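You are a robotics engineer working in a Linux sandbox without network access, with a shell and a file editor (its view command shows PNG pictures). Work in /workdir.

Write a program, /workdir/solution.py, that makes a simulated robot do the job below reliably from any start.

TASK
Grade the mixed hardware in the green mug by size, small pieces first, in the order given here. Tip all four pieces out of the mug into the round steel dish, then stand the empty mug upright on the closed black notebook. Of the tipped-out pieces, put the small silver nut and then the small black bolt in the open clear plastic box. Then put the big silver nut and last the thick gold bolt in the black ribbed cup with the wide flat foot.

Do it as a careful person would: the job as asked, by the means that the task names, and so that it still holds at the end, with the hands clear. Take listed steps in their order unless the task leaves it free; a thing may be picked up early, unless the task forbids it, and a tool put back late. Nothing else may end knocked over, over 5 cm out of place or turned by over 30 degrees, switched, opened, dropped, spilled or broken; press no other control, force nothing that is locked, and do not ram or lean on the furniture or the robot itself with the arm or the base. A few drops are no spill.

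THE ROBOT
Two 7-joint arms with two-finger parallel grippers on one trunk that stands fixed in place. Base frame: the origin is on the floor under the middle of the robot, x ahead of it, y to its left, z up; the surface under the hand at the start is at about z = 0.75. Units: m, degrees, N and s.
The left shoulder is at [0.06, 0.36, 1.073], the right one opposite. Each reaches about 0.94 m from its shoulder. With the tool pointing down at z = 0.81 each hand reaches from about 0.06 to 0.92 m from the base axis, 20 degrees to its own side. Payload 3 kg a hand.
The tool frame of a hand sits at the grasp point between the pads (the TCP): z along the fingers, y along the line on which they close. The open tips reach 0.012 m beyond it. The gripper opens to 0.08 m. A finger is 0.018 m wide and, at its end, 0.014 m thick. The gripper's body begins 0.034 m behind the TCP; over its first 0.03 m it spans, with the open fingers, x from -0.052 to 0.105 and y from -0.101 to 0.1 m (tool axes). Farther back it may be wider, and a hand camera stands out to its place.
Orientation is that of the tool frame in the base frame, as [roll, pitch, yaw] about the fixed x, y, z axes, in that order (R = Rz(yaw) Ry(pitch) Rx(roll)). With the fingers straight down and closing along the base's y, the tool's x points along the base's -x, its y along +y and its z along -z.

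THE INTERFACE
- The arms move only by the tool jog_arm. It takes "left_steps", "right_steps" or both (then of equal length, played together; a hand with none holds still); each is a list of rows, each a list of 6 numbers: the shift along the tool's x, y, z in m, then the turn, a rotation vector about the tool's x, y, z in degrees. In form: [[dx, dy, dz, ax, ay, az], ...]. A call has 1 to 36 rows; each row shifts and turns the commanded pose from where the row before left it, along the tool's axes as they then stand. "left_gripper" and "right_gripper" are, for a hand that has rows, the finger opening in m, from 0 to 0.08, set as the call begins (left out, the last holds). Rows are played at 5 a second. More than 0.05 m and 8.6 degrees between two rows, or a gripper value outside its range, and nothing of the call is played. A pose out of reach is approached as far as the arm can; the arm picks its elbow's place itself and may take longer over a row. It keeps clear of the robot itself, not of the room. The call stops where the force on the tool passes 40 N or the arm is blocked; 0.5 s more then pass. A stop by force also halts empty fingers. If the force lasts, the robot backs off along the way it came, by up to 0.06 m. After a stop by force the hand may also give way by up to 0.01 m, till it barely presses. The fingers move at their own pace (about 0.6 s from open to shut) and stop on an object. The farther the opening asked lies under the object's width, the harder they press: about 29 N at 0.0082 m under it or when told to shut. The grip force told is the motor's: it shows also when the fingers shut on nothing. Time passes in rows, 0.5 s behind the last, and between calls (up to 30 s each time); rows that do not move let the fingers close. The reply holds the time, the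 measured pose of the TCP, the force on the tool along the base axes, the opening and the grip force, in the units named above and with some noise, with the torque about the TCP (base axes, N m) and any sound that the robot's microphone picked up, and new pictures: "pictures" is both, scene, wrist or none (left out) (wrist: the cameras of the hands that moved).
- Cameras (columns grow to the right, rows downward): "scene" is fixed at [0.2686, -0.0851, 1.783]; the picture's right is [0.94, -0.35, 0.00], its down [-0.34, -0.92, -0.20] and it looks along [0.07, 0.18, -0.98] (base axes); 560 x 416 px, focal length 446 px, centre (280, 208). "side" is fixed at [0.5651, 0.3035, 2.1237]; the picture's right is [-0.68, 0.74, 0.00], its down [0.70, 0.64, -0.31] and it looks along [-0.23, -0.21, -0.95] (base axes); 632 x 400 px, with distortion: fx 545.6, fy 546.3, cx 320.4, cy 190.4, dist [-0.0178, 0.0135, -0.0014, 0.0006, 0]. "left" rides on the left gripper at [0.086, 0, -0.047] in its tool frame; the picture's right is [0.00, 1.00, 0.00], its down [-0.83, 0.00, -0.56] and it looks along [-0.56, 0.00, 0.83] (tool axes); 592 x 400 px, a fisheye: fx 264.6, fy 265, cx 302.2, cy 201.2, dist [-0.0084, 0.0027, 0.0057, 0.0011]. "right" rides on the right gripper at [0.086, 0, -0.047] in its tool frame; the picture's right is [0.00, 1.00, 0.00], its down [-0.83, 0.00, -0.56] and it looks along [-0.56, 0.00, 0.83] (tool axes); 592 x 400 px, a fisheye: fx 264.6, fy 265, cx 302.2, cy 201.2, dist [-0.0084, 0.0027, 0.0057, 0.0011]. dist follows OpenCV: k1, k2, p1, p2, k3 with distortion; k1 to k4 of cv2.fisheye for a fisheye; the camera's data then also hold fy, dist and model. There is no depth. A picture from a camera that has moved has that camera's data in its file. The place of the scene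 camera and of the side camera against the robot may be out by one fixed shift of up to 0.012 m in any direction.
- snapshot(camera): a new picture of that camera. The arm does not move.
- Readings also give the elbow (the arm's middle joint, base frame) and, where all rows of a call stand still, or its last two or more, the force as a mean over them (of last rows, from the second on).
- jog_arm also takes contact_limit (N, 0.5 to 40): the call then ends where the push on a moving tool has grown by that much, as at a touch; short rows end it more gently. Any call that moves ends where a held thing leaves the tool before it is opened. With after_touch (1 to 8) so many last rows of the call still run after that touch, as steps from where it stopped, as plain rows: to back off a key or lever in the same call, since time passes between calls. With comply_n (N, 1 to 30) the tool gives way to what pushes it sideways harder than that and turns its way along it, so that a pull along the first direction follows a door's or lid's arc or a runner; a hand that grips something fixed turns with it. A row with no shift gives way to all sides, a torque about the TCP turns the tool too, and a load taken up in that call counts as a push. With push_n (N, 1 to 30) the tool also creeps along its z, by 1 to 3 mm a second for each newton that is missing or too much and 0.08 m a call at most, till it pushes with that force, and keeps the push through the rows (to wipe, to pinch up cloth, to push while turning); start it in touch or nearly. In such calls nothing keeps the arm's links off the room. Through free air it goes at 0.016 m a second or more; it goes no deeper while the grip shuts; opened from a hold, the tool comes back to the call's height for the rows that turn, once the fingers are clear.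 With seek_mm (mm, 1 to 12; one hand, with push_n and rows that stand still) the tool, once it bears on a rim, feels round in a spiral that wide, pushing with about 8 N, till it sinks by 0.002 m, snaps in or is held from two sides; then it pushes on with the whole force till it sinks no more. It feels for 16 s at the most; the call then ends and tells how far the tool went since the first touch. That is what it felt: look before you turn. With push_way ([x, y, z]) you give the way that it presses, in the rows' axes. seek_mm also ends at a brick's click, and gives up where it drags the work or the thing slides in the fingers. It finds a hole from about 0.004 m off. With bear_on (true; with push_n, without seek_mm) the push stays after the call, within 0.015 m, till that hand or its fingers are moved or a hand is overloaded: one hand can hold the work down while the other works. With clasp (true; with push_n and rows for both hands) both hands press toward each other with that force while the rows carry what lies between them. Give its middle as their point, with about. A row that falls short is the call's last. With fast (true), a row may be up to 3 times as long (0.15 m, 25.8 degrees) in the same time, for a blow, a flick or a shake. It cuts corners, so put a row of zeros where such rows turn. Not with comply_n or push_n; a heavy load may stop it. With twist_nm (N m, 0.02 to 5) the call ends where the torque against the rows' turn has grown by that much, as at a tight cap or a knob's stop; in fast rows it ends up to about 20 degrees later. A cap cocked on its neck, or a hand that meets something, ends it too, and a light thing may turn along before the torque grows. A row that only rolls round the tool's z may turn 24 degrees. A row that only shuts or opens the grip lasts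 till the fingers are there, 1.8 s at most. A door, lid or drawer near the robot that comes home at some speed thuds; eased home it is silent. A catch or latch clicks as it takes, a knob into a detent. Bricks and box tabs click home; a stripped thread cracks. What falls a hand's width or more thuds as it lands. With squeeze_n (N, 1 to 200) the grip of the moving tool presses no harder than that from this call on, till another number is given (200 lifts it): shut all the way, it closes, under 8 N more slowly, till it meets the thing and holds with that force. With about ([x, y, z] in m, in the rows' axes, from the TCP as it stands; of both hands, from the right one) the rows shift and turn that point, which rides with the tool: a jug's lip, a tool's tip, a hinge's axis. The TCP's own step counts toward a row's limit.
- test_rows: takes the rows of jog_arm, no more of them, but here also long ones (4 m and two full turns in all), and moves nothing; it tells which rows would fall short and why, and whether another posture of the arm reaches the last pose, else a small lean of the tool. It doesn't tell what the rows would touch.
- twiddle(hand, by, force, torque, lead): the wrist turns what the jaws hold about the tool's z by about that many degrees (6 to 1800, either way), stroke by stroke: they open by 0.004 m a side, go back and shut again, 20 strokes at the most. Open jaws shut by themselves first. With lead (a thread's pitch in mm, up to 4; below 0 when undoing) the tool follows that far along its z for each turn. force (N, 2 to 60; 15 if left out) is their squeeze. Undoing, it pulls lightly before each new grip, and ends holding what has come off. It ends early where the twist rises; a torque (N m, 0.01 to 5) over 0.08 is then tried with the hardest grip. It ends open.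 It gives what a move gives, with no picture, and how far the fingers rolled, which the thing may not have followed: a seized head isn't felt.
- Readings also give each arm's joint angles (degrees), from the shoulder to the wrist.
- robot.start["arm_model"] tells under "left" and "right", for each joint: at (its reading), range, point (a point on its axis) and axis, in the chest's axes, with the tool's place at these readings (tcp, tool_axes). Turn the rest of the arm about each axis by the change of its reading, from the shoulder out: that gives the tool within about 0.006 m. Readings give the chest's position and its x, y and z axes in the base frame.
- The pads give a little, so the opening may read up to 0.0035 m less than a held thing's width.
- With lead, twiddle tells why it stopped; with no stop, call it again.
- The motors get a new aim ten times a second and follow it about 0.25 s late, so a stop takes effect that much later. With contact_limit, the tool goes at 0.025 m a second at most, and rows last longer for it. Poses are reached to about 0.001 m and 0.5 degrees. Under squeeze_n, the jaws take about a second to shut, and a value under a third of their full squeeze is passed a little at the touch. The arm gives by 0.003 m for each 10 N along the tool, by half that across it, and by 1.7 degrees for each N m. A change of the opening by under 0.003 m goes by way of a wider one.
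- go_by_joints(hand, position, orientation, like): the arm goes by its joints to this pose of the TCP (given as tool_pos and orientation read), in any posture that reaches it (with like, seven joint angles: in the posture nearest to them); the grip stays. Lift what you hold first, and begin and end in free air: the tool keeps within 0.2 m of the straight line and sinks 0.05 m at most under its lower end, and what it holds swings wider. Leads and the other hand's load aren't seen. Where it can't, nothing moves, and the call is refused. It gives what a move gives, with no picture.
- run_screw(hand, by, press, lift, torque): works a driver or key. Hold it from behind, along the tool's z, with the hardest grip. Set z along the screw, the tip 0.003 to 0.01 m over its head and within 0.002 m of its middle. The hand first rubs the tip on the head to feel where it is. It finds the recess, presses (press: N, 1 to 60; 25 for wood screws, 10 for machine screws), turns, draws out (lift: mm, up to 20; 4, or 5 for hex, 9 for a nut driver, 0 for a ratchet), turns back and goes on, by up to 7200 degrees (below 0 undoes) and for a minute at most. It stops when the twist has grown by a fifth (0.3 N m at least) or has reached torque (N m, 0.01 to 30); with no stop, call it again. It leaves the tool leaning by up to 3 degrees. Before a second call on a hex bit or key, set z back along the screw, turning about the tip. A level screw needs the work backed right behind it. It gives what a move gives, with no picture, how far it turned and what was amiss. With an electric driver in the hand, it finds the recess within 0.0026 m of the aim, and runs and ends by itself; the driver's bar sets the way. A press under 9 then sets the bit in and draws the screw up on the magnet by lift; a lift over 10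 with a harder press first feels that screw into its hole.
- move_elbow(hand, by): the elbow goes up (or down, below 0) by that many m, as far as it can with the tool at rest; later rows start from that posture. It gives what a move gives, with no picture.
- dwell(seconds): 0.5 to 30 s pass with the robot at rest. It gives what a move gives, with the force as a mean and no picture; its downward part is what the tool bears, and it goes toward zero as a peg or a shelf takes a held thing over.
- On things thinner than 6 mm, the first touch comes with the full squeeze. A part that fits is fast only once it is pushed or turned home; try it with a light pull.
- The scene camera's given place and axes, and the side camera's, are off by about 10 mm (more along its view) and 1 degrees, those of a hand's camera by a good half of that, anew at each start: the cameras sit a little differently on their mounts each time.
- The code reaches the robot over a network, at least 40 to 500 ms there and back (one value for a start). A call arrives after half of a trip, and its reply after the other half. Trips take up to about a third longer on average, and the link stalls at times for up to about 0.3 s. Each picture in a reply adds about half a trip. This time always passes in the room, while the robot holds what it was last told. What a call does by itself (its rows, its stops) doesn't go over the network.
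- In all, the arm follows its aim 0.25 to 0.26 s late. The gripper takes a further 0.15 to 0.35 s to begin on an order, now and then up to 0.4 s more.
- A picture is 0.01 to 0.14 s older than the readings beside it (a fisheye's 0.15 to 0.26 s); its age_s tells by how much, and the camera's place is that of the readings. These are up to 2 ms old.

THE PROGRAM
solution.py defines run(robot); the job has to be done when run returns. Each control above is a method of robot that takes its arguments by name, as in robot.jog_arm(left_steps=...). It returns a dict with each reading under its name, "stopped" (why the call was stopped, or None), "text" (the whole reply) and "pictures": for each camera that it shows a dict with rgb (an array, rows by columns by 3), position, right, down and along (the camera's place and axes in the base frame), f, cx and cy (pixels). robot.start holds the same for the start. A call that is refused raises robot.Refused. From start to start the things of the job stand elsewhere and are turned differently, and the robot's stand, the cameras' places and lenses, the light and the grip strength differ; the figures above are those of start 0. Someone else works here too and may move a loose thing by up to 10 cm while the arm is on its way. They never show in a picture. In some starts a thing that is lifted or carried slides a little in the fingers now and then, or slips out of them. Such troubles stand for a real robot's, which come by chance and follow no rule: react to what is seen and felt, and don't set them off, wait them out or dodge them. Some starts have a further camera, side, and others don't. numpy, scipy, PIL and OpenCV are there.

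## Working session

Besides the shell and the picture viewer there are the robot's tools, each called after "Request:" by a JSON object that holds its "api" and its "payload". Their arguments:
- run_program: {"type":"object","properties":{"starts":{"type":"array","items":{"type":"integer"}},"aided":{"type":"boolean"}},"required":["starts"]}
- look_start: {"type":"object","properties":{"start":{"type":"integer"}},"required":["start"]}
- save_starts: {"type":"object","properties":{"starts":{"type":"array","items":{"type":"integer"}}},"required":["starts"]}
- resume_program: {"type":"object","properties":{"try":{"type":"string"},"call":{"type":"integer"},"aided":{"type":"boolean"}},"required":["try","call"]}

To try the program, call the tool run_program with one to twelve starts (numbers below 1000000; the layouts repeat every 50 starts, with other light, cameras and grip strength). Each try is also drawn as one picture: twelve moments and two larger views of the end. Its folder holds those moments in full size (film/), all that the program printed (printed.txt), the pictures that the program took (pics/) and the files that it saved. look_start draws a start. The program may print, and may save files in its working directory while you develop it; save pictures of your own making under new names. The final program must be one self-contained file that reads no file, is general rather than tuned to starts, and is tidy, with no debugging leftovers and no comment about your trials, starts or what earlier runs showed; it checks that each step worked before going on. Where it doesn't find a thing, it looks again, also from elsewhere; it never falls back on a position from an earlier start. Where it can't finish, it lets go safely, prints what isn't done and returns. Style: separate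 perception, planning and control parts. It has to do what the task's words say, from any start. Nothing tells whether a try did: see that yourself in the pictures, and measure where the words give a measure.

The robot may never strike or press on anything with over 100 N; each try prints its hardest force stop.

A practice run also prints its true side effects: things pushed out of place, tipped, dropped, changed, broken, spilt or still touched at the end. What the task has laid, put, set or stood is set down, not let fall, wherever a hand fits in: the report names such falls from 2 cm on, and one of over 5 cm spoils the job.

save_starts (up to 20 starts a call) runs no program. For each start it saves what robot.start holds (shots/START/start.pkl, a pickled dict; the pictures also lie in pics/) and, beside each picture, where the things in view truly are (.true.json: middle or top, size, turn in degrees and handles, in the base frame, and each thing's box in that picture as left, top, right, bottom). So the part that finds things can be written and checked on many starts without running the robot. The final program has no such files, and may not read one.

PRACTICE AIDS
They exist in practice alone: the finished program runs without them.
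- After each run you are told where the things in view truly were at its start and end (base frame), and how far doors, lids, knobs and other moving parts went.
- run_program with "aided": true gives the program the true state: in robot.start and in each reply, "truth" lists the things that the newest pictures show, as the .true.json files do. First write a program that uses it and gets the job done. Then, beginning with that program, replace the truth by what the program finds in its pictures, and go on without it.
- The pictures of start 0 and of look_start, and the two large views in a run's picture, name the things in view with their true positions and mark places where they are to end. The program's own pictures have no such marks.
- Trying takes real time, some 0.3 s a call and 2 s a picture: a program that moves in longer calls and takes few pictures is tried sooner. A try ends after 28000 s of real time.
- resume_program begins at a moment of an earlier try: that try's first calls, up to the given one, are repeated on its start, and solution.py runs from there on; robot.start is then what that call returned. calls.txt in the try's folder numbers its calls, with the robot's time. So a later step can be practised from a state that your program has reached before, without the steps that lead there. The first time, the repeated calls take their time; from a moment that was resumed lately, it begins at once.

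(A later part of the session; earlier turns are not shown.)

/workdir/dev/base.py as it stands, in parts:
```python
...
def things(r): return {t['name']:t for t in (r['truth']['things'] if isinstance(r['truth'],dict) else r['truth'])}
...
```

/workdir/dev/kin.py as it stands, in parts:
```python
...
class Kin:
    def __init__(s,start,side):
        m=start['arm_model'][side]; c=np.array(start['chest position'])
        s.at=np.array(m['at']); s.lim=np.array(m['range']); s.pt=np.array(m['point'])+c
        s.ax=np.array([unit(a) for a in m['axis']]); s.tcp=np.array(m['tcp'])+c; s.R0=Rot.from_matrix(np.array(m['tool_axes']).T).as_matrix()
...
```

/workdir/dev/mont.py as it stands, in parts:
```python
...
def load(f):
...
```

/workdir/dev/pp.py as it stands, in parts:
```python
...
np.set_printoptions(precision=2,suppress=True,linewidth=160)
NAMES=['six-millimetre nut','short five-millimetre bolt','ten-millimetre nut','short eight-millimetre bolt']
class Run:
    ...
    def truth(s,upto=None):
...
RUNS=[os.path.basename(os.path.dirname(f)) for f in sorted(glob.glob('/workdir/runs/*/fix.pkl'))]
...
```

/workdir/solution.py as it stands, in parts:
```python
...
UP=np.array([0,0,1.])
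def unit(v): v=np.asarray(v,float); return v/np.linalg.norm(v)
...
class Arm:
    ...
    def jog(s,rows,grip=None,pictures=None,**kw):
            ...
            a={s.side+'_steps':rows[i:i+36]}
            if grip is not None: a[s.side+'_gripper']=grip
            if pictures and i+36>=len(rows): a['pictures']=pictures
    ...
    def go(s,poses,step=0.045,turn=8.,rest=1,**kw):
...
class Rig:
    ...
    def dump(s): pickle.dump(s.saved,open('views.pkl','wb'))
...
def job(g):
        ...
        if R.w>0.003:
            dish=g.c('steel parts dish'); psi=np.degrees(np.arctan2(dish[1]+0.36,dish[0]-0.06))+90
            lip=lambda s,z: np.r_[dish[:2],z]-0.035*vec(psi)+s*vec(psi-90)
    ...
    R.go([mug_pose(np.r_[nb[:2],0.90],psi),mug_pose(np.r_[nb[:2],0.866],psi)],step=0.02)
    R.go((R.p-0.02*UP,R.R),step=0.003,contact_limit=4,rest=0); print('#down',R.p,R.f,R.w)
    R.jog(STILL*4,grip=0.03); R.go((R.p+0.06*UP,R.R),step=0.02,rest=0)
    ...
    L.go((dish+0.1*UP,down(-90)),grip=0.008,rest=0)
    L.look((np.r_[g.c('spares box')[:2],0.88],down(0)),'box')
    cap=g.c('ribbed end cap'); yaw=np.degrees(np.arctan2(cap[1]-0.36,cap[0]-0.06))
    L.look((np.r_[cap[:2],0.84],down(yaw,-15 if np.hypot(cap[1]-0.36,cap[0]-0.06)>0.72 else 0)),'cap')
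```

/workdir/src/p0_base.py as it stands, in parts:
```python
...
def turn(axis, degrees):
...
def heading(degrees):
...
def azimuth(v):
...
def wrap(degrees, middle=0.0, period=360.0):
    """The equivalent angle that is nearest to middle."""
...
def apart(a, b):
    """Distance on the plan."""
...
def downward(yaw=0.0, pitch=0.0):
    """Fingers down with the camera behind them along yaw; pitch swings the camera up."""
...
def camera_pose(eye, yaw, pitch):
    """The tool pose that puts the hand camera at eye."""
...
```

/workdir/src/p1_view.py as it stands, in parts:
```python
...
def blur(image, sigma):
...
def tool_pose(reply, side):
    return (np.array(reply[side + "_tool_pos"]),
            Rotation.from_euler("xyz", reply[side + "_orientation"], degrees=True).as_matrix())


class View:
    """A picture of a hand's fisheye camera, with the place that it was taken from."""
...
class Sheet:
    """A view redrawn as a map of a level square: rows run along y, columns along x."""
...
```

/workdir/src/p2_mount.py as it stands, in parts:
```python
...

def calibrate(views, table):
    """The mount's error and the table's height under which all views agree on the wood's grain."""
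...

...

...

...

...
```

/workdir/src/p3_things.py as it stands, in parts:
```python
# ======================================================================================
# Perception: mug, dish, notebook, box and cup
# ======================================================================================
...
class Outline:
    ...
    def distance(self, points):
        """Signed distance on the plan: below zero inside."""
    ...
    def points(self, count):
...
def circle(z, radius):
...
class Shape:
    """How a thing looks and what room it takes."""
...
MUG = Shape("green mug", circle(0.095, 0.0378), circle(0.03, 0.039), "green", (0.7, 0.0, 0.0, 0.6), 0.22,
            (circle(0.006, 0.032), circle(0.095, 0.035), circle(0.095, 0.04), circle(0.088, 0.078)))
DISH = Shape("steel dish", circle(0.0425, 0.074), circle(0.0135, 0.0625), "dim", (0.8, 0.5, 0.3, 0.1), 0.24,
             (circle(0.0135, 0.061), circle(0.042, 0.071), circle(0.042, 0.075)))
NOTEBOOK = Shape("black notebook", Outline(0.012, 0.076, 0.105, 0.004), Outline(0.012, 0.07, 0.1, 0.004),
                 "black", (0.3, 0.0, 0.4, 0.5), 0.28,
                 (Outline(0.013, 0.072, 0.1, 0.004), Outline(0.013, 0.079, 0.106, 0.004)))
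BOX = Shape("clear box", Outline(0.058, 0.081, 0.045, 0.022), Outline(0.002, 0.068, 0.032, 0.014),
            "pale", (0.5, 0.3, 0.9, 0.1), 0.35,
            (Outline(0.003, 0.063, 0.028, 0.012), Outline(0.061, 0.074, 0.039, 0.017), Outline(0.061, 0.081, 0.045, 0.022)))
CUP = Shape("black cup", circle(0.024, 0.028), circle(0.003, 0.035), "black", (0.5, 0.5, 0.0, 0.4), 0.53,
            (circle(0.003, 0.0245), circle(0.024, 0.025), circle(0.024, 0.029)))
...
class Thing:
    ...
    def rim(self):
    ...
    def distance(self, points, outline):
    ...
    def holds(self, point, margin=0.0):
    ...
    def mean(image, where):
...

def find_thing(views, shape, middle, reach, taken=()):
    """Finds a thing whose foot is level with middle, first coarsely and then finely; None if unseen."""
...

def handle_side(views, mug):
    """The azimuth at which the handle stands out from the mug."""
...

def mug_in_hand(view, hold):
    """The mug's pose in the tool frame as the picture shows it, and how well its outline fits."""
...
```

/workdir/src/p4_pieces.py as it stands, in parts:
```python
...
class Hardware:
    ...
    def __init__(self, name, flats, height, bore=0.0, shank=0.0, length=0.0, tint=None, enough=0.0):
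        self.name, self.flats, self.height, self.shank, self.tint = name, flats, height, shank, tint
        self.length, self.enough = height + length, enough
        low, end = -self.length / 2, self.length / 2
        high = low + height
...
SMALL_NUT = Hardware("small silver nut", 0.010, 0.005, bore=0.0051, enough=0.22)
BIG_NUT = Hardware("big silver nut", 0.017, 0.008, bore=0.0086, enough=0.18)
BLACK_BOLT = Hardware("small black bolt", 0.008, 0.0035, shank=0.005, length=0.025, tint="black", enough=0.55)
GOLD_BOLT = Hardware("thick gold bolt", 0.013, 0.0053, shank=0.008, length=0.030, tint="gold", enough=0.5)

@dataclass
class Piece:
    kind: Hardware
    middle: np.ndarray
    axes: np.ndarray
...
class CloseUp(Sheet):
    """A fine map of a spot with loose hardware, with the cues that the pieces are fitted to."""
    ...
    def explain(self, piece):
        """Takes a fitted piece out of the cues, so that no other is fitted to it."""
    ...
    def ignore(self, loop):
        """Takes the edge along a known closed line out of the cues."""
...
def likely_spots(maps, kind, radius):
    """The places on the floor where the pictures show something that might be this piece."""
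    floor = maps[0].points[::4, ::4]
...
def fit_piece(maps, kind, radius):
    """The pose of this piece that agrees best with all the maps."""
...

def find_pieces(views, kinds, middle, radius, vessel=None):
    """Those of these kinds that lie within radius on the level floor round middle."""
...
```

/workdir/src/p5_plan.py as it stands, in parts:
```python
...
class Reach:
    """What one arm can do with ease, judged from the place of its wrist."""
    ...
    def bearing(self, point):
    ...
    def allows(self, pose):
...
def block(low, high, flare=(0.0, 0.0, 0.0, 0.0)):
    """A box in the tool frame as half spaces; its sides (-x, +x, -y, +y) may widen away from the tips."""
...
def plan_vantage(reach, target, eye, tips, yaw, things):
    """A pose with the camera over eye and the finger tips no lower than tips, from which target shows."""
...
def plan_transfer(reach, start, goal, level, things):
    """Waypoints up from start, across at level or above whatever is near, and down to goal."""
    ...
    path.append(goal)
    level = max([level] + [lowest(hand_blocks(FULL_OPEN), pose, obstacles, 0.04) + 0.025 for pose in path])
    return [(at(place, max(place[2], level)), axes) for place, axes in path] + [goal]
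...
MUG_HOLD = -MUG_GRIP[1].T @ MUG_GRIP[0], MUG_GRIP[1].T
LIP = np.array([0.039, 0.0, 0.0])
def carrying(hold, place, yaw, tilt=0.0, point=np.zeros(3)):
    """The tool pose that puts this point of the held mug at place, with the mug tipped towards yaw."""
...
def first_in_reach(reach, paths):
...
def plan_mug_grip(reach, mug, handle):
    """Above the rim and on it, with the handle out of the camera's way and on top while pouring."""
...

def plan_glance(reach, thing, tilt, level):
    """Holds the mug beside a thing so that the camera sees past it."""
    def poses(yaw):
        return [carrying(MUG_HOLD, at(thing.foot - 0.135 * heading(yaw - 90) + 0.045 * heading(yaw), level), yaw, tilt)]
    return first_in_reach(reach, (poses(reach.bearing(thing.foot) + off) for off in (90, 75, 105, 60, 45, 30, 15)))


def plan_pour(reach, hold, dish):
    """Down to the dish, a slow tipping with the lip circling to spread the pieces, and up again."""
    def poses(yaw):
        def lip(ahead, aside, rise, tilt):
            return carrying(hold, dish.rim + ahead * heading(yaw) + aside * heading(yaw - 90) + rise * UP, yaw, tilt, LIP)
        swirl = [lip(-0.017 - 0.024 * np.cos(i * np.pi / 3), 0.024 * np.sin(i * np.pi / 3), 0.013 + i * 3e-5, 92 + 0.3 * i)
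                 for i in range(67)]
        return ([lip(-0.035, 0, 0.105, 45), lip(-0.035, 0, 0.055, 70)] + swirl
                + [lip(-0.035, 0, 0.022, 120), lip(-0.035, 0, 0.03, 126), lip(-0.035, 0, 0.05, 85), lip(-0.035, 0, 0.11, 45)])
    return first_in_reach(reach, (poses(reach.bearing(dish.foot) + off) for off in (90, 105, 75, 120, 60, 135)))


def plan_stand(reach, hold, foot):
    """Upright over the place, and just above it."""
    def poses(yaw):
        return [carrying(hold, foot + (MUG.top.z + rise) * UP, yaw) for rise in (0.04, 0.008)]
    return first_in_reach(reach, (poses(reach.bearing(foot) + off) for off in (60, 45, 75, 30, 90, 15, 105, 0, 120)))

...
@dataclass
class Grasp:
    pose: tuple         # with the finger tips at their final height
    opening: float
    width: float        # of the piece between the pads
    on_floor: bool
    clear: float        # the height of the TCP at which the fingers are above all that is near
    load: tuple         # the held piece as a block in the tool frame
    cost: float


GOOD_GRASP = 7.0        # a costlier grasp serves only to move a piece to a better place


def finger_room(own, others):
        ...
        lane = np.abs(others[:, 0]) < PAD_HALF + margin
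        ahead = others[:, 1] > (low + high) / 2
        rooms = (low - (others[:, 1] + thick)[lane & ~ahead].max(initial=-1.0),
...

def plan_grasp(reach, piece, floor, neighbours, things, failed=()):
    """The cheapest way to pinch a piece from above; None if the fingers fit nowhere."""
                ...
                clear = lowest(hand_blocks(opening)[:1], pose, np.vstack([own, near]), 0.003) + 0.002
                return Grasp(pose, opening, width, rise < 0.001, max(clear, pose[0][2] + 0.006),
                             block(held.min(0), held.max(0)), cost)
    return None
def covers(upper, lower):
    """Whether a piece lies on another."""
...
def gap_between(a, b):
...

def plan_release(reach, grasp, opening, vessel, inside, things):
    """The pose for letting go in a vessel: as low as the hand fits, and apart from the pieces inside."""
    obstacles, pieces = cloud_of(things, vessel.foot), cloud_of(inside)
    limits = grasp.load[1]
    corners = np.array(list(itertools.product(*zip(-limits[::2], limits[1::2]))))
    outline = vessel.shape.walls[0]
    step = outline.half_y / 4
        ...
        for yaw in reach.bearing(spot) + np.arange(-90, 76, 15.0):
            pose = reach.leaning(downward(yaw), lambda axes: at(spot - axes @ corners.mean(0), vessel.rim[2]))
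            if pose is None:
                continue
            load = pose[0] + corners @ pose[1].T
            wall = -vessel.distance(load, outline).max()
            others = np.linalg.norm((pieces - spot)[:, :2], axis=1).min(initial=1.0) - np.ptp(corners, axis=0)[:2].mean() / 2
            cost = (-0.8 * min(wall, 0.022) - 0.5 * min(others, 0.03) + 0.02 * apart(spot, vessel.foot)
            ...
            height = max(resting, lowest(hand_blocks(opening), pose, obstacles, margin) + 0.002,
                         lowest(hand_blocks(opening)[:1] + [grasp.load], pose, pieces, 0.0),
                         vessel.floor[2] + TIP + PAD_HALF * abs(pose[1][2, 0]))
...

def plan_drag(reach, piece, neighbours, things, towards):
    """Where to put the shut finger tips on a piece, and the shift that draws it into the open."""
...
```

View /tmp/a.png

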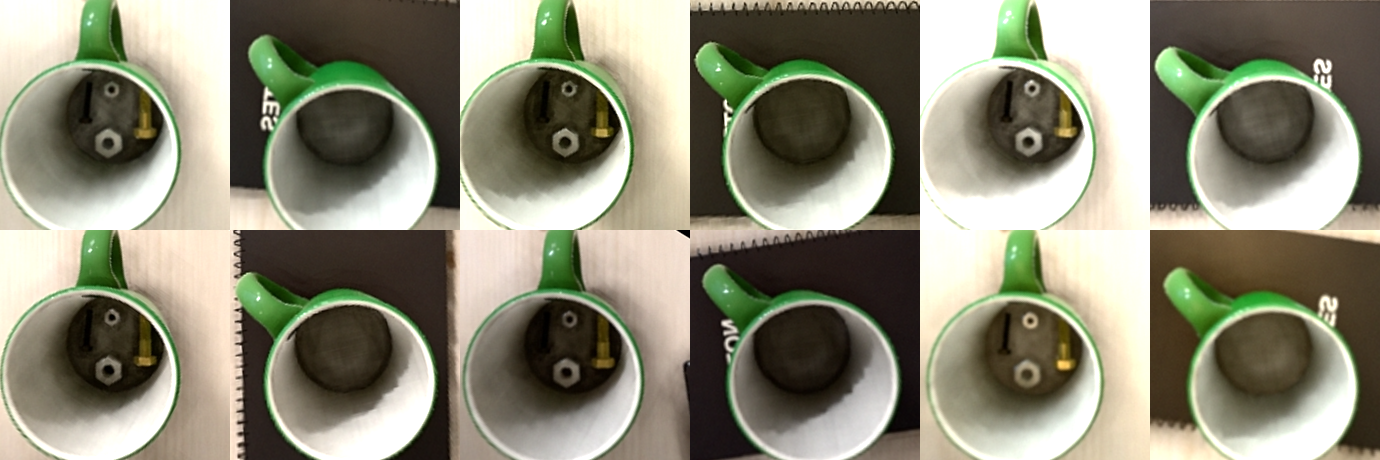

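```bash
cd /workdir; cat > src/p6_control.py <<'E'
# ======================================================================================
# Control
# ======================================================================================

STILL = [[0.0] * 6]
MOST_ROWS = 36
STEP, SWING = 0.045, 8.0        # the longest shift and turn of a row


class Unfinished(Exception):
    """A step of the job cannot be done."""


class Setback(Exception):
    """An attempt has failed in a way that a fresh look may mend."""


class Slipped(Setback):
    """The hand has lost what it held."""


def rows_through(start, poses, step=STEP, swing=SWING, least=1):
    """Rows for jog_arm that lead from start through these poses."""
    rows, (place, axes) = [], start
    for goal, goal_axes in poses:
        rotation = Rotation.from_matrix(axes.T @ goal_axes).as_rotvec(degrees=True)
        count = max(least, int(np.ceil(max(np.linalg.norm(goal - place) / step, np.linalg.norm(rotation) / swing))))
        for _ in range(count):
            rows.append(np.r_[(goal - place) @ axes / count, rotation / count].tolist())
            axes = axes @ Rotation.from_rotvec(rotation / count, degrees=True).as_matrix()
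        place = goal
    return rows


class Hand:
    """One arm with its gripper and camera. Every move is reckoned from the measured pose."""

    def __init__(self, robot, side):
        self.robot, self.side = robot, side
        self.reach = Reach([0.06, 0.36 if side == "left" else -0.36, 1.073])
        self.mount = np.zeros(6)
        self.held = 0.0         # the width of what the fingers hold
        self.read(robot.start)
        self.easy_joints = self.reply[side + "_joint angles"]

    def read(self, reply):
        self.reply = reply
        self.pose = tool_pose(reply, self.side)
        self.width = reply[self.side + "_width"]

    def view(self):
        return View(self.reply, self.side, self.mount)

    def raised(self, rise):
        return self.pose[0] + rise * UP, self.pose[1]

    def miss(self, pose):
        """How far the tool is from a pose, with a degree counted as 1.5 mm."""
        angle = np.degrees(Rotation.from_matrix(self.pose[1].T @ pose[1]).magnitude())
        return max(np.linalg.norm(self.pose[0] - pose[0]), 0.0015 * angle)

    def play(self, rows, opening=None, picture=False, **options):
        """Plays any number of rows and tells whether they were stopped."""
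        if opening is not None:
            options[self.side + "_gripper"] = float(np.clip(opening, 0, FULL_OPEN))
        for first in range(0, len(rows), MOST_ROWS):
            if picture and first + MOST_ROWS >= len(rows):
                options["pictures"] = "wrist"
            self.read(self.robot.jog_arm(**{self.side + "_steps": rows[first:first + MOST_ROWS]}, **options))
            stopped = self.reply["stopped"]
            if self.held and (self.width < 0.3 * self.held or "left the tool" in (stopped or "")):
                self.held = 0.0
                raise Slipped("it has slipped from the fingers")
            if stopped:
                return True
        return False

    def move(self, poses, step=STEP, swing=SWING, rest=0, **options):
        """Moves through poses in free air, and checks that the last is reached."""
        if self.play(rows_through(self.pose, poses, step, swing) + STILL * rest, **options):
            self.play(rows_through(self.pose, [self.raised(0.02)]))
            raise Setback("the arm was stopped")
        if self.miss(poses[-1]) > 0.008:
            self.play(STILL * 3)
        if self.miss(poses[-1]) > 0.008:
            self.play(rows_through(poses[-1], [self.pose]))
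            raise Setback("a pose is out of reach")

    def look(self, poses, **options):
        self.move(poses, rest=3, picture=True, **options)
        return self.view()

    def settle(self, pose):
        """Takes out the small error with which a pose has been reached."""
        for _ in range(3):
            if np.linalg.norm(self.pose[0] - pose[0]) > 0.0004:
                self.move([pose], rest=1)

    def feel(self, pose, step, limit=3.0):
        """Moves slowly to a pose, stopping at a touch; tells how far above it the tool has ended."""
        self.play(rows_through(self.pose, [pose], step), contact_limit=limit)
        return self.pose[0][2] - pose[0][2]

    def shut(self, squeeze, least, most):
        """Shuts the fingers and tells whether they hold something of the expected width."""
        self.play(STILL * 3, opening=0.0, squeeze_n=squeeze)
        self.held = self.width if least < self.width < most else 0.0
        return bool(self.held)

    def open(self, opening):
        self.held = 0.0
        self.play(STILL * 3, opening=opening)

    def unwind(self):
        """Brings the arm back to an easy posture, well above the table."""
        place = at(self.reach.shoulder + 0.42 * heading(self.reach.bearing(self.pose[0])), 1.0)
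        self.play(rows_through(self.pose, [self.raised(max(0.95 - self.pose[0][2], 0.0))]))
        try:
            self.read(self.robot.go_by_joints(hand=self.side, position=place.tolist(), like=self.easy_joints,
                                              orientation=[180.0, 0.0, float(wrap(self.reach.bearing(place) + 180))]))
        except self.robot.Refused:
            pass


def look_with_both(hands, poses):
    """Moves the hands together and gives their views."""
    count = max(len(rows_through(hand.pose, [pose])) for hand, pose in zip(hands, poses))
    rows = [rows_through(hand.pose, [pose], least=count) + STILL * 3 for hand, pose in zip(hands, poses)]
    for first in range(0, count + 3, MOST_ROWS):
        steps = {hand.side + "_steps": own[first:first + MOST_ROWS] for hand, own in zip(hands, rows)}
        reply = hands[0].robot.jog_arm(**steps, pictures="wrist")
        for hand in hands:
            hand.read(reply)
        if reply["stopped"]:
            break
    return [hand.view() for hand in hands]


E
cat > src/p7_job.py <<'E'
# ======================================================================================
# The job
# ======================================================================================

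ORDER = ((SMALL_NUT, BOX), (BLACK_BOLT, BOX), (BIG_NUT, CUP), (GOLD_BOLT, CUP))
# Place, yaw and pitch of the left camera while it surveys the table; the right one mirrors it.
SURVEY = (((0.36, 0.22, 1.17), 0, 18), ((0.42, 0.36, 1.02), -55, 10), ((0.36, 0.30, 1.00), 0, -5),
          ((0.44, 0.28, 1.00), 55, 30), ((0.45, 0.28, 1.02), 0, 45))
WORK_AREA = (0.6, 0.05), 0.5
MOVED_BY = 0.125        # how far to search for a thing that someone may have moved


class Bench:
    """The two hands and what is known of the things on the table."""

    def __init__(self, robot):
        self.left, self.right = Hand(robot, "left"), Hand(robot, "right")
        self.table = 0.75
        self.things = {}

    def others(self, shape=None):
        return [thing for thing in self.things.values() if thing.shape is not shape]

    def survey(self):
        """Calibrates both cameras and finds the things."""
        hands = self.left, self.right
        views = [[hand.view() for hand in hands]]
        for (x, y, z), yaw, pitch in SURVEY:
            views.append(look_with_both(hands, [camera_pose((x, y, z), yaw, pitch),
                                                camera_pose((x, -y - 0.05, z), -yaw, pitch)]))
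        levels = []
        for hand, own in zip(hands, zip(*views)):
            hand.mount, level = calibrate(own, self.table)
            levels.append(level)
        self.table = float(np.mean(levels))
        overview = [view for pair in views[:2] + views[-2:] for view in pair]
        for shape in (MUG, DISH, NOTEBOOK, BOX, CUP):
            thing = find_thing(overview, shape, at(WORK_AREA[0], self.table), WORK_AREA[1], self.others())
            if thing:
                self.things[shape] = thing

    def travel(self, hand, goal, **options):
        """Takes a hand over everything to a pose."""
        level = self.table + 0.1 if apart(hand.pose[0], goal[0]) > 0.12 else 0.0
        hand.move(plan_transfer(hand.reach, hand.pose, goal, level, self.others()), **options)

    def park(self, hand):
        """Takes a hand out of the other's way."""
        place = np.array([0.4, 0.5 * np.sign(hand.reach.shoulder[1]), 1.1])
        if apart(hand.pose[0], place) > 0.02:
            hand.move([hand.raised(max(self.table + 0.2 - hand.pose[0][2], 0.0)),
                       (place, downward(hand.reach.bearing(place)))])

    def look_down(self, hand, target, tips, yaw, offset=0.03, **options):
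        """A view of a point from nearly overhead; None if the hand cannot get there."""
        pose = plan_vantage(hand.reach, target, target - offset * heading(yaw), tips, yaw, self.others())
        if pose is None:
            return None
        self.travel(hand, pose, rest=3, picture=True, **options)
        return hand.view()

    def recognise(self, views, shape, spot, reach):
        """Looks for a thing in these views and notes where it is; the mug may stand on another thing."""
        if shape is MUG:
            levels = [self.table] + [self.things[base].floor[2] for base in (NOTEBOOK, DISH) if base in self.things
                                     and self.things[base].holds(spot, -reach)]
            found = [find_thing(views, shape, at(spot, level), reach) for level in levels]
            found = [mug for mug in found if mug and abs(self.support(mug.foot) - mug.foot[2]) < 0.004]
        else:
            taken = [thing for thing in self.others(shape) if thing.shape is not MUG]
            found = [find_thing(views, shape, at(spot, self.table), reach, taken)]
        best = max(filter(None, found), key=lambda thing: thing.score, default=None)
        if best:
            self.things[shape] = best
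        return best

    def support(self, point):
        """The height of the surface under a point."""
        return max([self.table] + [thing.floor[2] for thing in self.others(MUG) if thing.holds(point)])

    def locate(self, hand, shape, near=None, **options):
        """Finds a thing from right above it, searching ever wider; gives it with the view."""
        if near is None:
            near = self.things[shape].foot if shape in self.things else at(WORK_AREA[0], self.table)
        around = [near + radius * heading(way) for radius in (0.12, 0.25) for way in range(0, 360, 90)]
        for index, spot in enumerate([near] + around):
            for tips in (0.16 if index else 0.06, 0.06, 0.06):
                target = at(spot, self.table + shape.top.z)
                yaw = hand.reach.bearing(spot) + hand.reach.easy_yaw / 2
                view = self.look_down(hand, target, target[2] + tips, yaw, **options)
                thing = view and self.recognise([view], shape, spot, MOVED_BY + tips - 0.06)
                if not thing:
                    break
                if apart(thing.foot, spot) < 0.02 and tips < 0.1:
                    return thing, view
                spot = thing.foot
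        raise Unfinished(f"the {shape.name} is nowhere to be seen")

    def confirm(self, view, shape, tolerance):
        """Checks with a last view that a thing still stands where the plan has it."""
        known = self.things[shape]
        seen = find_thing([view], shape, known.foot, 0.02)
        if seen is None or apart(seen.foot, known.foot) > tolerance:
            raise Setback(f"the {shape.name} has moved")


def persist(attempt, hand, tries, failure):
    """Repeats an attempt until it tells of success."""
    for _ in range(tries):
        try:
            if attempt():
                return
        except Setback as setback:
            print(f"{failure}: {setback}; trying again")
            if "reach" in str(setback):
                hand.unwind()
    raise Unfinished(failure)


class MugWork:
    """Emptying the mug and standing it on the notebook, with the right hand."""

    def __init__(self, bench):
        self.bench, self.hand = bench, bench.right
        self.poured = False
        self.lifted = False

    def take(self):
        """Pinches the mug's wall and lifts it."""
        bench, hand = self.bench, self.hand
        near = hand.pose[0] + hand.pose[1] @ MUG_HOLD[0] if self.lifted else None
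        if self.lifted:
            bench.things.pop(MUG, None)
            hand.move([hand.raised(max(bench.table + 0.18 - hand.pose[0][2], 0.02))])
        self.lifted = False
        mug, view = bench.locate(hand, MUG, near, opening=FULL_OPEN)
        path = plan_mug_grip(hand.reach, mug, handle_side([view], mug))
        if path is None:
            raise Unfinished("the mug is out of reach")
        above, on_rim = path
        bench.confirm(hand.look([(above[0] + 0.03 * UP, above[1]), above], opening=0.036), MUG, 0.006)
        if hand.feel(on_rim, 0.005, 4.0) > 0.004 or not hand.shut(200, 0.003, 0.011):
            hand.open(0.036)
            hand.move([hand.raised(0.05)], step=0.02)
            raise Setback("the fingers have missed the mug's wall")
        self.lifted = True
        del bench.things[MUG]
        hand.move([hand.raised(0.06)], step=0.015)

    def glance(self, shape):
        """Carries the mug up to a thing and finds that thing anew; gives it, and how the mug sits."""
        bench, hand = self.bench, self.hand
        spot = bench.things[shape].foot
        for shift in np.array([(0, 0), (0, 0), (0.05, 0), (-0.05, 0), (0, 0.05), (0, -0.05)]):
            path = plan_glance(hand.reach, spot + at(shift, 0), 45, bench.table + 0.18)
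            if path is None:
                continue
            view = hand.look(path, step=0.035, swing=7.0)
            hold, share = mug_in_hand(view, MUG_HOLD)
            thing = bench.recognise([view], shape, spot, MOVED_BY)
            if thing and apart(thing.foot, spot) < 0.025:
                return thing, hold if share > 0.6 else MUG_HOLD
            spot = thing.foot if thing else spot
        raise Unfinished(f"the {shape.name} is not to be seen within reach")

    def pour(self):
        if not self.hand.held:
            self.take()
        dish, hold = self.glance(DISH)
        path = plan_pour(self.hand.reach, hold, dish)
        if path is None:
            raise Unfinished("the dish is out of reach")
        descent, swirl, emptying, ascent = path
        self.hand.move(descent, step=0.02, swing=6.0)
        self.hand.move(swirl)
        self.hand.move(emptying, swing=3.0, rest=1)
        self.poured = True
        self.hand.move(ascent, step=0.03, swing=7.0)

    def set_down(self, hold, foot):
        """Lowers the mug until it stands, and lets go."""
        hand = self.hand
        path = plan_stand(hand.reach, hold, foot)
        if path is None:
            raise Unfinished("the place for the mug is out of reach")
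        hand.move(path, step=0.025, swing=7.0, rest=1)
        if not 0.003 < hand.feel(hand.raised(-0.022), 0.003, 4.0):
            hand.move([hand.raised(0.05)], step=0.02)
            raise Setback("the mug has found nothing to stand on")
        hand.open(0.03)
        self.lifted = False
        self.bench.things[MUG] = Thing(MUG, foot, 0.0, 0.0)
        hand.move([hand.raised(0.05)], step=0.02)

    def stand(self):
        """Stands the mug on the notebook and tells whether it is seen there, upright and empty."""
        if not self.hand.held:
            self.take()
        notebook, hold = self.glance(NOTEBOOK)
        self.set_down(hold, notebook.floor)
        mug, view = self.bench.locate(self.hand, MUG, opening=FULL_OPEN)
        self.poured = mug_is_empty(view, mug)
        return self.poured and notebook.holds(mug.foot, MUG.base.corner)

    def attempt(self):
        if not self.poured:
            self.pour()
        return self.stand()

    def run(self):
        for shape in (DISH, NOTEBOOK):
            if shape not in self.bench.things:
                self.bench.locate(self.hand, shape)
        persist(self.attempt, self.hand, 8, "the mug does not stand empty on the notebook")
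        self.bench.park(self.hand)

    def let_go(self):
        """Stands a mug that is still held on the notebook."""
        if self.hand.held:
            self.set_down(MUG_HOLD, self.bench.things[NOTEBOOK].floor)


class Grading:
    """Moving the pieces from the dish to their vessels, with the left hand."""

    def __init__(self, bench):
        self.bench, self.hand = bench, bench.left
        self.loose = [kind for kind, _ in ORDER]
        self.graded = {BOX: {}, CUP: {}}
        self.failed = []        # grasps that have come to nothing, as (place, yaw)
        self.shifted = []       # the kinds that have been moved to make room, in turn
        self.grasp = None
        self.fallen = None      # where the piece at hand was last known to be, if not in the dish

    def inspect(self, site, kinds, count=5):
        """Finds pieces on a site, with views from all round; gives the site as it now stands, too."""
        bench, hand = self.bench, self.hand
        for _ in range(3):
            middle = hand.reach.bearing(site.foot) + hand.reach.easy_yaw
            yaws = middle + np.linspace(-1, 1, count) * min(120, 45 * (count - 1))
            if wrap(azimuth(hand.pose[1][:, 1]) - 90, middle) > middle:
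                yaws = yaws[::-1]
            tips = max(site.floor[2] + 0.045, site.rim[2] + 0.015)
            offset = min(0.05, site.shape.walls[0].half_x)
            views = [bench.look_down(hand, site.floor, tips, yaw, offset, opening=FULL_OPEN) for yaw in yaws]
            views = [view for view in views if view]
            if len(views) < 2:
                break
            if site.shape is not PATCH:
                now, last = (bench.recognise(some, site.shape, site.foot, 0.02) for some in (views[:1], views[-1:]))
                if not (now and last) or apart(now.foot, last.foot) > 0.006:
                    site, _ = bench.locate(hand, site.shape)
                    continue
                site = bench.recognise(views, site.shape, now.foot, 0.004) or now
            return site, find_pieces(views, kinds, site)
        raise Setback(f"the {site.shape.name} cannot be seen well")

    def plan(self, site, piece, pieces):
        neighbours = [other for other in pieces.values() if other is not piece]
        if any(covers(other, piece) for other in neighbours):
            return None
        return plan_grasp(self.hand.reach, piece, site.floor[2], neighbours, self.bench.others(), self.failed)

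    def pick(self, site, grasp):
        bench, hand = self.bench, self.hand
        place, axes = grasp.pose
        above = at(place, max(grasp.clear + 0.004, site.rim[2] + TIP + 0.006)), axes
        bench.travel(hand, above, opening=grasp.opening, rest=3, picture=True)
        if site.shape is not PATCH:
            bench.confirm(hand.view(), site.shape, 0.005)
        hand.move([(at(place, grasp.clear), axes)], step=0.015, rest=1)
        hand.settle((at(place, grasp.clear), axes))
        self.failed.append((place + TIP * axes[:, 2], azimuth(axes[:, 1]) - 90))
        short = hand.feel(grasp.pose, 0.002)
        if hand.reply["stopped"] and short < 0.002:
            hand.move([hand.raised(0.0006)])
        if short > 0.002 or not hand.shut(SQUEEZE, 0.5 * grasp.kind.narrowest, grasp.width + 0.002):
            hand.open(grasp.opening)
            hand.move([above], step=0.015)
            raise Setback(f"the fingers have missed the {grasp.kind.name}")
        self.grasp, self.failed = grasp, []
        hand.move([above], step=0.012)

    def put(self, vessel, inside, view=True):
        """Sets the held piece down in a vessel."""
        bench, hand = self.bench, self.hand
        opening = max(hand.held, self.grasp.kind.narrowest) + 0.004
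        pose = plan_release(hand.reach, self.grasp, opening, vessel, inside, bench.others())
        if pose is None:
            raise Unfinished(f"the hand finds no way into the {vessel.shape.name}")
        above = at(pose[0], max(pose[0][2], vessel.rim[2] + TIP) + 0.018), pose[1]
        bench.travel(hand, above, rest=3, picture=True)
        bench.confirm(hand.view(), vessel.shape, 0.005)
        hand.settle(above)
        if hand.feel(pose, 0.004) > 0.008 and hand.pose[0][2] > vessel.rim[2] + TIP - 0.003:
            hand.move([above], step=0.015)
            raise Setback(f"the hand has met the {vessel.shape.name}")
        hand.open(opening)
        hand.move([above], step=0.012)

    def drag(self, dish, piece, pieces):
        """Draws a piece into the open with the shut finger tips."""
        bench, hand = self.bench, self.hand
        neighbours = [other for other in pieces.values() if other is not piece]
        plan = plan_drag(hand.reach, piece, neighbours, bench.others(), dish.floor)
        if plan is None:
            raise Setback(f"the {piece.kind.name} is out of reach")
        (place, axes), shift = plan
        above = at(place, max(place[2], dish.rim[2] + TIP) + 0.008), axes
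        bench.travel(hand, above, opening=0.0, rest=3, picture=True)
        bench.confirm(hand.view(), DISH, 0.005)
        hand.settle(above)
        hand.feel((place - 0.004 * UP, axes), 0.002, 2.0)
        hand.play(STILL * 3 + rows_through(hand.pose, [(hand.pose[0] + shift, axes)], 0.003), push_n=3)
        hand.move([(at(hand.pose[0], above[0][2]), axes)], step=0.015)

    def make_room(self, dish, kind, pieces):
        """Moves the piece that is most in the way of this kind, or that piece itself."""
        target = pieces.get(kind)

        def merit(piece):
            nearness = -200 * gap_between(piece, target) + 3 * covers(piece, target) if target and piece is not target else 0
            return nearness + 100 * piece.middle[2] - 1.5 * self.shifted.count(piece.kind) - (piece is target)

        near = [piece for piece in pieces.values() if target is None or gap_between(piece, target) < 0.02]
        near = sorted(near, key=merit, reverse=True)
        if not near:
            raise Setback("the dish looks empty")
        for piece in near:
            grasp = self.shifted.count(piece.kind) < 2 and self.plan(dish, piece, pieces)
            if grasp and grasp.cost < 2 * GOOD_GRASP:
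                self.shifted.append(piece.kind)
                self.pick(dish, grasp)
                return self.put(dish, list(pieces.values()))
        self.shifted.append(near[0].kind)
        return self.drag(dish, near[0], pieces)

    def search(self, kind):
        """Looks for a fallen piece; gives the site where it lies and what is seen there."""
        bench, spot = self.bench, self.fallen
        sites = [bench.things[shape] for shape in (DISH, BOX, CUP)]
        for patch in [spot] + [spot + 0.1 * heading(way) for way in range(0, 360, 60)]:
            if not any(site.holds(patch, 0.02) for site in sites):
                sites.append(Thing(PATCH, at(patch, bench.support(patch)), 0.0, 0.0))
        for site in sorted(sites, key=lambda site: site.distance(spot, site.shape.top)):
            kinds = self.loose if site.shape is DISH else [kind, *self.graded.get(site.shape, ())]
            try:
                site, pieces = self.inspect(site, kinds)
            except Setback:
                continue
            if kind in pieces:
                return site, pieces
        raise Unfinished(f"the {kind.name} is nowhere to be seen")

    def fetch(self, kind, shape):
        """Takes a step towards holding the piece; tells whether it is found in its vessel instead."""
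        if self.fallen is None:
            site, pieces = self.inspect(self.bench.things[DISH], self.loose)
        else:
            site, pieces = self.search(kind)
            self.fallen = None if site.shape is DISH else pieces[kind].middle
        if site.shape is shape:
            self.graded[shape] = pieces
            return True
        grasp = kind in pieces and self.plan(site, pieces[kind], pieces)
        if grasp and (grasp.cost < GOOD_GRASP + len(self.shifted) or site.shape is not DISH):
            self.pick(site, grasp)
        elif site.shape is not DISH:
            raise Unfinished(f"the {kind.name} cannot be gripped where it lies")
        elif kind not in pieces and len(self.shifted) > len(pieces):
            self.fallen = site.floor
        else:
            self.make_room(site, kind, pieces)
        return False

    def deliver(self, kind, shape):
        """Puts the held piece in its vessel and tells whether it is seen there."""
        before = self.bench.things.get(shape)
        vessel, _ = self.bench.locate(self.hand, shape)
        inside = list(self.graded[shape].values()) if before and apart(before.foot, vessel.foot) < 0.01 else []
        self.put(vessel, inside)
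        self.fallen = vessel.floor
        vessel, pieces = self.inspect(vessel, [kind, *self.graded[shape]], 3)
        if kind in pieces:
            self.graded[shape].update(pieces)
        return kind in pieces

    def attempt(self, kind, shape):
        try:
            if self.hand.held and self.grasp.kind is not kind:
                self.put(self.bench.locate(self.hand, DISH)[0], [])
            if not self.hand.held and self.fetch(kind, shape):
                return True
            return bool(self.hand.held) and self.deliver(kind, shape)
        except Slipped:
            if self.grasp.kind is kind:
                self.fallen = self.hand.pose[0]
            raise

    def run(self, kind, shape):
        self.shifted, self.fallen = [], None
        persist(lambda: self.attempt(kind, shape), self.hand, 16, f"the {kind.name} is not in the {shape.name}")
        self.loose.remove(kind)

    def let_go(self):
        """Puts a piece that is still held back in the dish."""
        if self.hand.held:
            self.put(self.bench.locate(self.hand, DISH)[0], [])


def run(robot):
    bench = Bench(robot)
    mug_work, grading = MugWork(bench), Grading(bench)
    steps = [("tip the pieces into the dish and stand the mug on the notebook", mug_work.run)]
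    steps += [(f"put the {kind.name} in the {shape.name}", functools.partial(grading.run, kind, shape))
              for kind, shape in ORDER]
    try:
        bench.survey()
        bench.park(bench.left)
        while steps:
            steps[0][1]()
            steps.pop(0)
    except (Unfinished, Setback, robot.Refused) as trouble:
        print(f"Stopped: {trouble}. Not done: " + "; ".join(name for name, _ in steps) + ".")
    for work in (mug_work, grading):
        try:
            work.let_go()
            bench.park(work.hand)
        except (Unfinished, Setback, robot.Refused) as trouble:
            print(f"The {work.hand.side} hand is not clear: {trouble}.")
E
python3 - <<'E'
import re
p='/workdir/src/p5_plan.py'; s=open(p).read()
s=s.replace('''def plan_glance(reach, thing, tilt, level):
    """Holds the mug beside a thing so that the camera sees past it."""
    def poses(yaw):
        return [carrying(MUG_HOLD, at(thing.foot - 0.135 * heading(yaw - 90) + 0.045 * heading(yaw), level), yaw, tilt)]
    return first_in_reach(reach, (poses(reach.bearing(thing.foot) + off) for off in (90, 75, 105, 60, 45, 30, 15)))
''','''def plan_glance(reach, spot, tilt, level):
    """Holds the mug beside a spot so that the camera sees past it."""
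    def poses(yaw):
        return [carrying(MUG_HOLD, at(spot - 0.135 * heading(yaw - 90) + 0.045 * heading(yaw), level), yaw, tilt)]
    return first_in_reach(reach, (poses(reach.bearing(spot) + off) for off in (90, 75, 105, 60, 45, 30, 15)))
''')
a=s.index('def plan_pour'); b=s.index('def plan_stand')
s=s[:a]+'''def plan_pour(reach, hold, dish):
    """Four paths: down to the dish, a slow tipping with the lip circling to spread the pieces, the
    last of the tipping, and up again."""
    for yaw in reach.bearing(dish.foot) + np.array([90, 105, 75, 120, 60, 135]):
        def lip(rise, tilt, ahead=-0.035, aside=0.0):
            return carrying(hold, dish.rim + ahead * heading(yaw) + aside * heading(yaw - 90) + rise * UP, yaw, tilt, LIP)

        swirl = [lip(0.012 + i * 4e-5, 92 + 0.3 * i, -0.017 - 0.024 * np.cos(i * np.pi / 3), 0.024 * np.sin(i * np.pi / 3))
                 for i in range(67)]
        paths = ([lip(0.105, 45), lip(0.055, 70), swirl[0]], swirl[1:], [lip(0.022, 120), lip(0.03, 126)],
                 [lip(0.05, 85), lip(0.11, 45)])
        if all(reach.allows(pose) for path in paths for pose in path):
            return paths
    return None


'''+s[b:]
s=s.replace('''class Grasp:
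    pose: tuple ''','''class Grasp:
    kind: Hardware
    pose: tuple ''').replace('''    on_floor: bool
''','').replace('''    load: tuple         # the held piece as a block in the tool frame
''','''    load: np.ndarray    # points on the held piece, in the tool frame
''').replace('''                return Grasp(pose, opening, width, rise < 0.001, max(clear, pose[0][2] + 0.006),
                             block(held.min(0), held.max(0)), cost)''','''                return Grasp(kind, pose, opening, width, max(clear, pose[0][2] + 0.006), held, cost)''')
s=s.replace('''    limits = grasp.load[1]
    corners = np.array(list(itertools.product(*zip(-limits[::2], limits[1::2]))))
''','''    low, high = grasp.load.min(0), grasp.load.max(0)
''').replace('corners.mean(0)','(low + high) / 2').replace('pose[0] + corners @ pose[1].T','pose[0] + grasp.load[::4] @ pose[1].T').replace('np.ptp(corners, axis=0)[:2].mean() / 2','(high - low)[:2].mean() / 2').replace('+ [grasp.load], pose','+ [block(low, high)], pose')
s=s.replace('''GOOD_GRASP = 7.0        # a costlier grasp serves only to move a piece to a better place
''','''GOOD_GRASP = 7.0        # a costlier grasp serves only to move a piece to a better place
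SQUEEZE = 18.0
''').replace("obstacles, 0.04) + 0.025 for pose in path]","obstacles, 0.03) + 0.015 for pose in path]")
open(p,'w').write(s)
p='/workdir/src/p4_pieces.py'; s=open(p).read()
s=s.replace('''        self.length, self.enough = height + length, enough
''','''        self.length, self.enough, self.narrowest = height + length, enough, shank or height
''')
a=s.index('def find_pieces')
s=s[:a]+'''def find_pieces(views, kinds, site):
    """Those of these kinds that lie on the floor of a site."""
    radius = site.shape.walls[0].half_x
    maps = [CloseUp(view, site.floor, radius + 0.03) for view in views]
    if site.shape is not PATCH:
        for m in maps:
            m.ignore(site.foot + site.shape.base.points(90) @ turn(UP, site.yaw).T)
    found = {}
    for kind in (GOLD_BOLT, BLACK_BOLT, BIG_NUT, SMALL_NUT):
        if kind in kinds:
            piece = fit_piece(maps, kind, radius)
            if piece.score > kind.enough and site.holds(piece.middle):
                found[kind] = piece
                for m in maps:
                    m.explain(piece)
    return found


def mug_is_empty(view, mug):
    """Whether the floor of the mug is plain."""
    sheet = Sheet(view, mug.floor, 0.04, 0.0007)
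    bright = sheet.log.mean(2)
    sight = sheet.points + (view.eye - sheet.points) * (mug.rim[2] - mug.floor[2]) / (view.eye[2] - mug.floor[2])
    floor = (mug.distance(sheet.points, MUG.walls[0]) < -0.007) & (mug.distance(sight, MUG.walls[1]) < -0.005)
    return np.abs(blur(bright, 1.2) - blur(bright, 3.5))[floor].max(initial=0.0) < 0.16


'''
open(p,'w').write(s)
p='/workdir/src/p3_things.py'; s=open(p).read()
s=s.replace('''

@dataclass
class Thing:''','''PATCH = Shape("table", circle(0.0, 0.075), circle(0.0, 0.075), "", (), 0.0, (circle(0.0, 0.07),))


@dataclass
class Thing:''')
open(p,'w').write(s)
E
cat > dev/hooks.py <<'E'


# ---- development hooks (not part of the final program) ----
import pickle as _pk, time as _time, traceback as _tb, builtins as _bi
np.set_printoptions(precision=1, suppress=True, linewidth=200)
_log = open('log.txt', 'w'); _T = {}; _now = [0.0, 0]; _saved = []
_NAMES = {SMALL_NUT: 'six-millimetre nut', BLACK_BOLT: 'short five-millimetre bolt', BIG_NUT: 'ten-millimetre nut', GOLD_BOLT: 'short eight-millimetre bolt',
          MUG: 'mug', DISH: 'steel parts dish', NOTEBOOK: 'notebook', BOX: 'spares box', CUP: 'ribbed end cap'}
def _L(*a): _bi.print('%3d %5.1f' % (_now[1], _now[0]), *a, file=_log, flush=True)
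def print(*a): _L('PRINT', *a); _bi.print('%.0f' % _now[0], *a)
class _Robot:
    def __init__(s, r): s._r = r; s.start = r.start; s.Refused = r.Refused; s._take(r.start)
    def _take(s, r):
        _now[0] = r['time_s']; r['_call'] = _now[1]
        for t in r.get('truth') or []: _T[t['name']] = t
        if r.get('pictures'):
            q = {k: v for k, v in r.items() if k not in ('text', 'pictures', 'arm_model')}
            q['pictures'] = {k: {**p, 'rgb': cv2.imencode('.png', p['rgb'])[1]} for k, p in r['pictures'].items() if k in ('left', 'right')}
            _saved.append(('pic', _now[1], q))
    def __getattr__(s, n):
        def call(**k):
            r = getattr(s._r, n)(**k); _now[1] += 1; s._take(r)
            for side in ('left', 'right'):
                if side + '_steps' in k or k.get('hand') == side:
                    _L('  .', side[0], n[:3], len(k.get(side + '_steps', [])), {a: b for a, b in k.items() if a in ('contact_limit', 'push_n', side + '_gripper')} or '', np.array(r[side + '_tool_pos']) * 1e3,
                       'w%.1f' % (r[side + '_width'] * 1e3), 'f', np.array(r[side + '_contact_force']), 'q', np.round(r[side + '_joint angles']).astype(int), 'PIC' if r.get('pictures') else '', (r['stopped'] or '')[:70])
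            return r
        return call
_vi = View.__init__
def _view_init(self, reply, side, mount=np.zeros(6)): _vi(self, reply, side, mount); self.key = (reply['_call'], side)
View.__init__ = _view_init
def _true(x):
    t = _T.get(_NAMES.get(x))
    if not t: return None
    c = np.array(t['centre'])
    if x is MUG and t.get('handles'): c = c - 0.019 * unit(at(np.subtract(t['handles'][0], t['centre']), 0))
    return c
def _wrap(name, after):
    f = globals()[name]
    def g(*a, **k):
        t = _time.process_time(); r = f(*a, **k); after(r, _time.process_time() - t, *a, **k); return r
    globals()[name] = g
def _a_thing(r, dt, views, shape, middle, reach, taken=()):
    c = _true(shape); _saved.append(('thing', _now[1], [v.key for v in views], shape.name, middle, reach, r and (r.foot, r.yaw, r.score), c))
    _L('find', shape.name, len(views), 'r%.2f z%.0f' % (reach, middle[2] * 1e3), 'NONE' if r is None else '%.2f' % r.score + ' at %s' % (r.foot[:2] * 1e3) + (' err %s' % ((r.foot - c)[:2] * 1e3) if c is not None else ''))
def _a_pieces(r, dt, views, kinds, site):
    _saved.append(('pieces', _now[1], [v.key for v in views], [k.name for k in kinds], (site.shape.name, site.foot, site.yaw), {k.name: (p.middle, p.axes, p.score) for k, p in r.items()}, {k.name: _true(k) for k in kinds}))
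    for k in kinds:
        c = _true(k); p = r.get(k)
        _L('piece', site.shape.name, '|', k.name, 'UNSEEN' if p is None else '%.2f tilt %.0f' % (p.score, np.degrees(np.arccos(p.axes[2, 2]))) + ' at %s' % ((p.middle - site.floor) * 1e3),
           '' if c is None else ('err %s' % ((p.middle - c) * 1e3) if p else 'true %s' % ((c - site.floor) * 1e3)))
_wrap('find_thing', _a_thing); _wrap('find_pieces', _a_pieces)
_wrap('calibrate', lambda r, dt, views, table: (_saved.append(('mount', views[0].key[1], r[0])), _L('calib', r[0] * 1e3, r[1] * 1e3)))
_wrap('plan_grasp', lambda r, dt, reach, piece, *a: _L('grasp', piece.kind.name, r and 'cost %.1f width %.1f open %.1f at %s lean %.0f' % (r.cost, r.width * 1e3, r.opening * 1e3, r.pose[0] * 1e3, np.degrees(np.arccos(-r.pose[1][2, 2]))), '%.1fs' % dt))
_wrap('plan_release', lambda r, dt, reach, grasp, opening, vessel, *a: _L('release', vessel.shape.name, r and 'at %s tips %.1f lean %.0f' % ((r[0] - vessel.floor) * 1e3, (r[0][2] - TIP - vessel.floor[2]) * 1e3, np.degrees(np.arccos(-r[1][2, 2]))), '%.1fs' % dt))
_wrap('plan_drag', lambda r, dt, reach, piece, *a: _L('DRAG', piece.kind.name, r and (r[0][0] * 1e3, r[1] * 1e3)))
_wrap('mug_in_hand', lambda r, dt, view, hold: _L('inhand %.2f' % r[1], 'pivot %.0f' % np.degrees(Rotation.from_matrix(r[0][1] @ hold[1].T).magnitude()), 'tilt %.0f' % np.degrees(np.arccos((view.tool[1] @ r[0][1])[2, 2])), 'true', _T.get('mug', {}).get('tilt')))
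_wrap('mug_is_empty', lambda r, dt, *a: _L('empty', r))
_wrap('handle_side', lambda r, dt, *a: _L('handle', r))
_run = run
def run(robot):
    try: _run(_Robot(robot))
    except Exception: _L(_tb.format_exc()); _bi.print(_tb.format_exc()[-400:])
    finally: _pk.dump(_saved, open('saved.pkl', 'wb')); _L('END')
E
cat > dev/build.py <<'E'
import glob,sys
s=''.join(open(f).read() for f in sorted(glob.glob('/workdir/src/p[0-9]_*.py')))
if 'final' not in sys.argv: s+=open('/workdir/dev/hooks.py').read()
for extra in sys.argv[1:]:
    if extra.endswith('.py'): s+=open(extra).read()
open('/workdir/solution.py','w').write(s); compile(s,'solution.py','exec'); print(len(s.splitlines()),'lines')
E
python3 dev/build.py; python3 -m pyflakes solution.py 2>&1 | head
cd dev; OMP_NUM_THREADS=1 python3 - <<'E'
from pp import *
for run in RUNS:
    r=Run(run); out=[]
    for tag,z in (('mug',.7505),('stood',.7635)):
        view=r.views([tag])[0]; T=r.truth(tag); m=T['mug']; h=unit(np.r_[np.subtract(m['handles'][0],m['centre'])[:2],0])
        mug=find_thing([view],MUG,at(np.array(m['centre'])-0.019*h,z),0.02)
        sheet = Sheet(view, mug.floor, 0.04, 0.0007)
        bright = sheet.log.mean(2)
        sight = sheet.points + (view.eye - sheet.points) * (mug.rim[2] - mug.floor[2]) / (view.eye[2] - mug.floor[2])
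        floor = (mug.distance(sheet.points, MUG.walls[0]) < -0.007) & (mug.distance(sight, MUG.walls[1]) < -0.005)
        out.append(np.abs(blur(bright, 1.2) - blur(bright, 3.5))[floor].max())
    print(run,np.array(out))
E
```

```text
1571 lines
python3.13: No module named pyflakes
009_start2 [1.11 0.07]
009_start37 [0.83 0.08]
010_start10 [1.04 0.07]
010_start11 [1.33 0.1 ]
010_start6 [1.08 0.11]
010_start7 [0.72 0.05]
010_start8 [1.23 0.07]
010_start9 [1.29 0.12]
```

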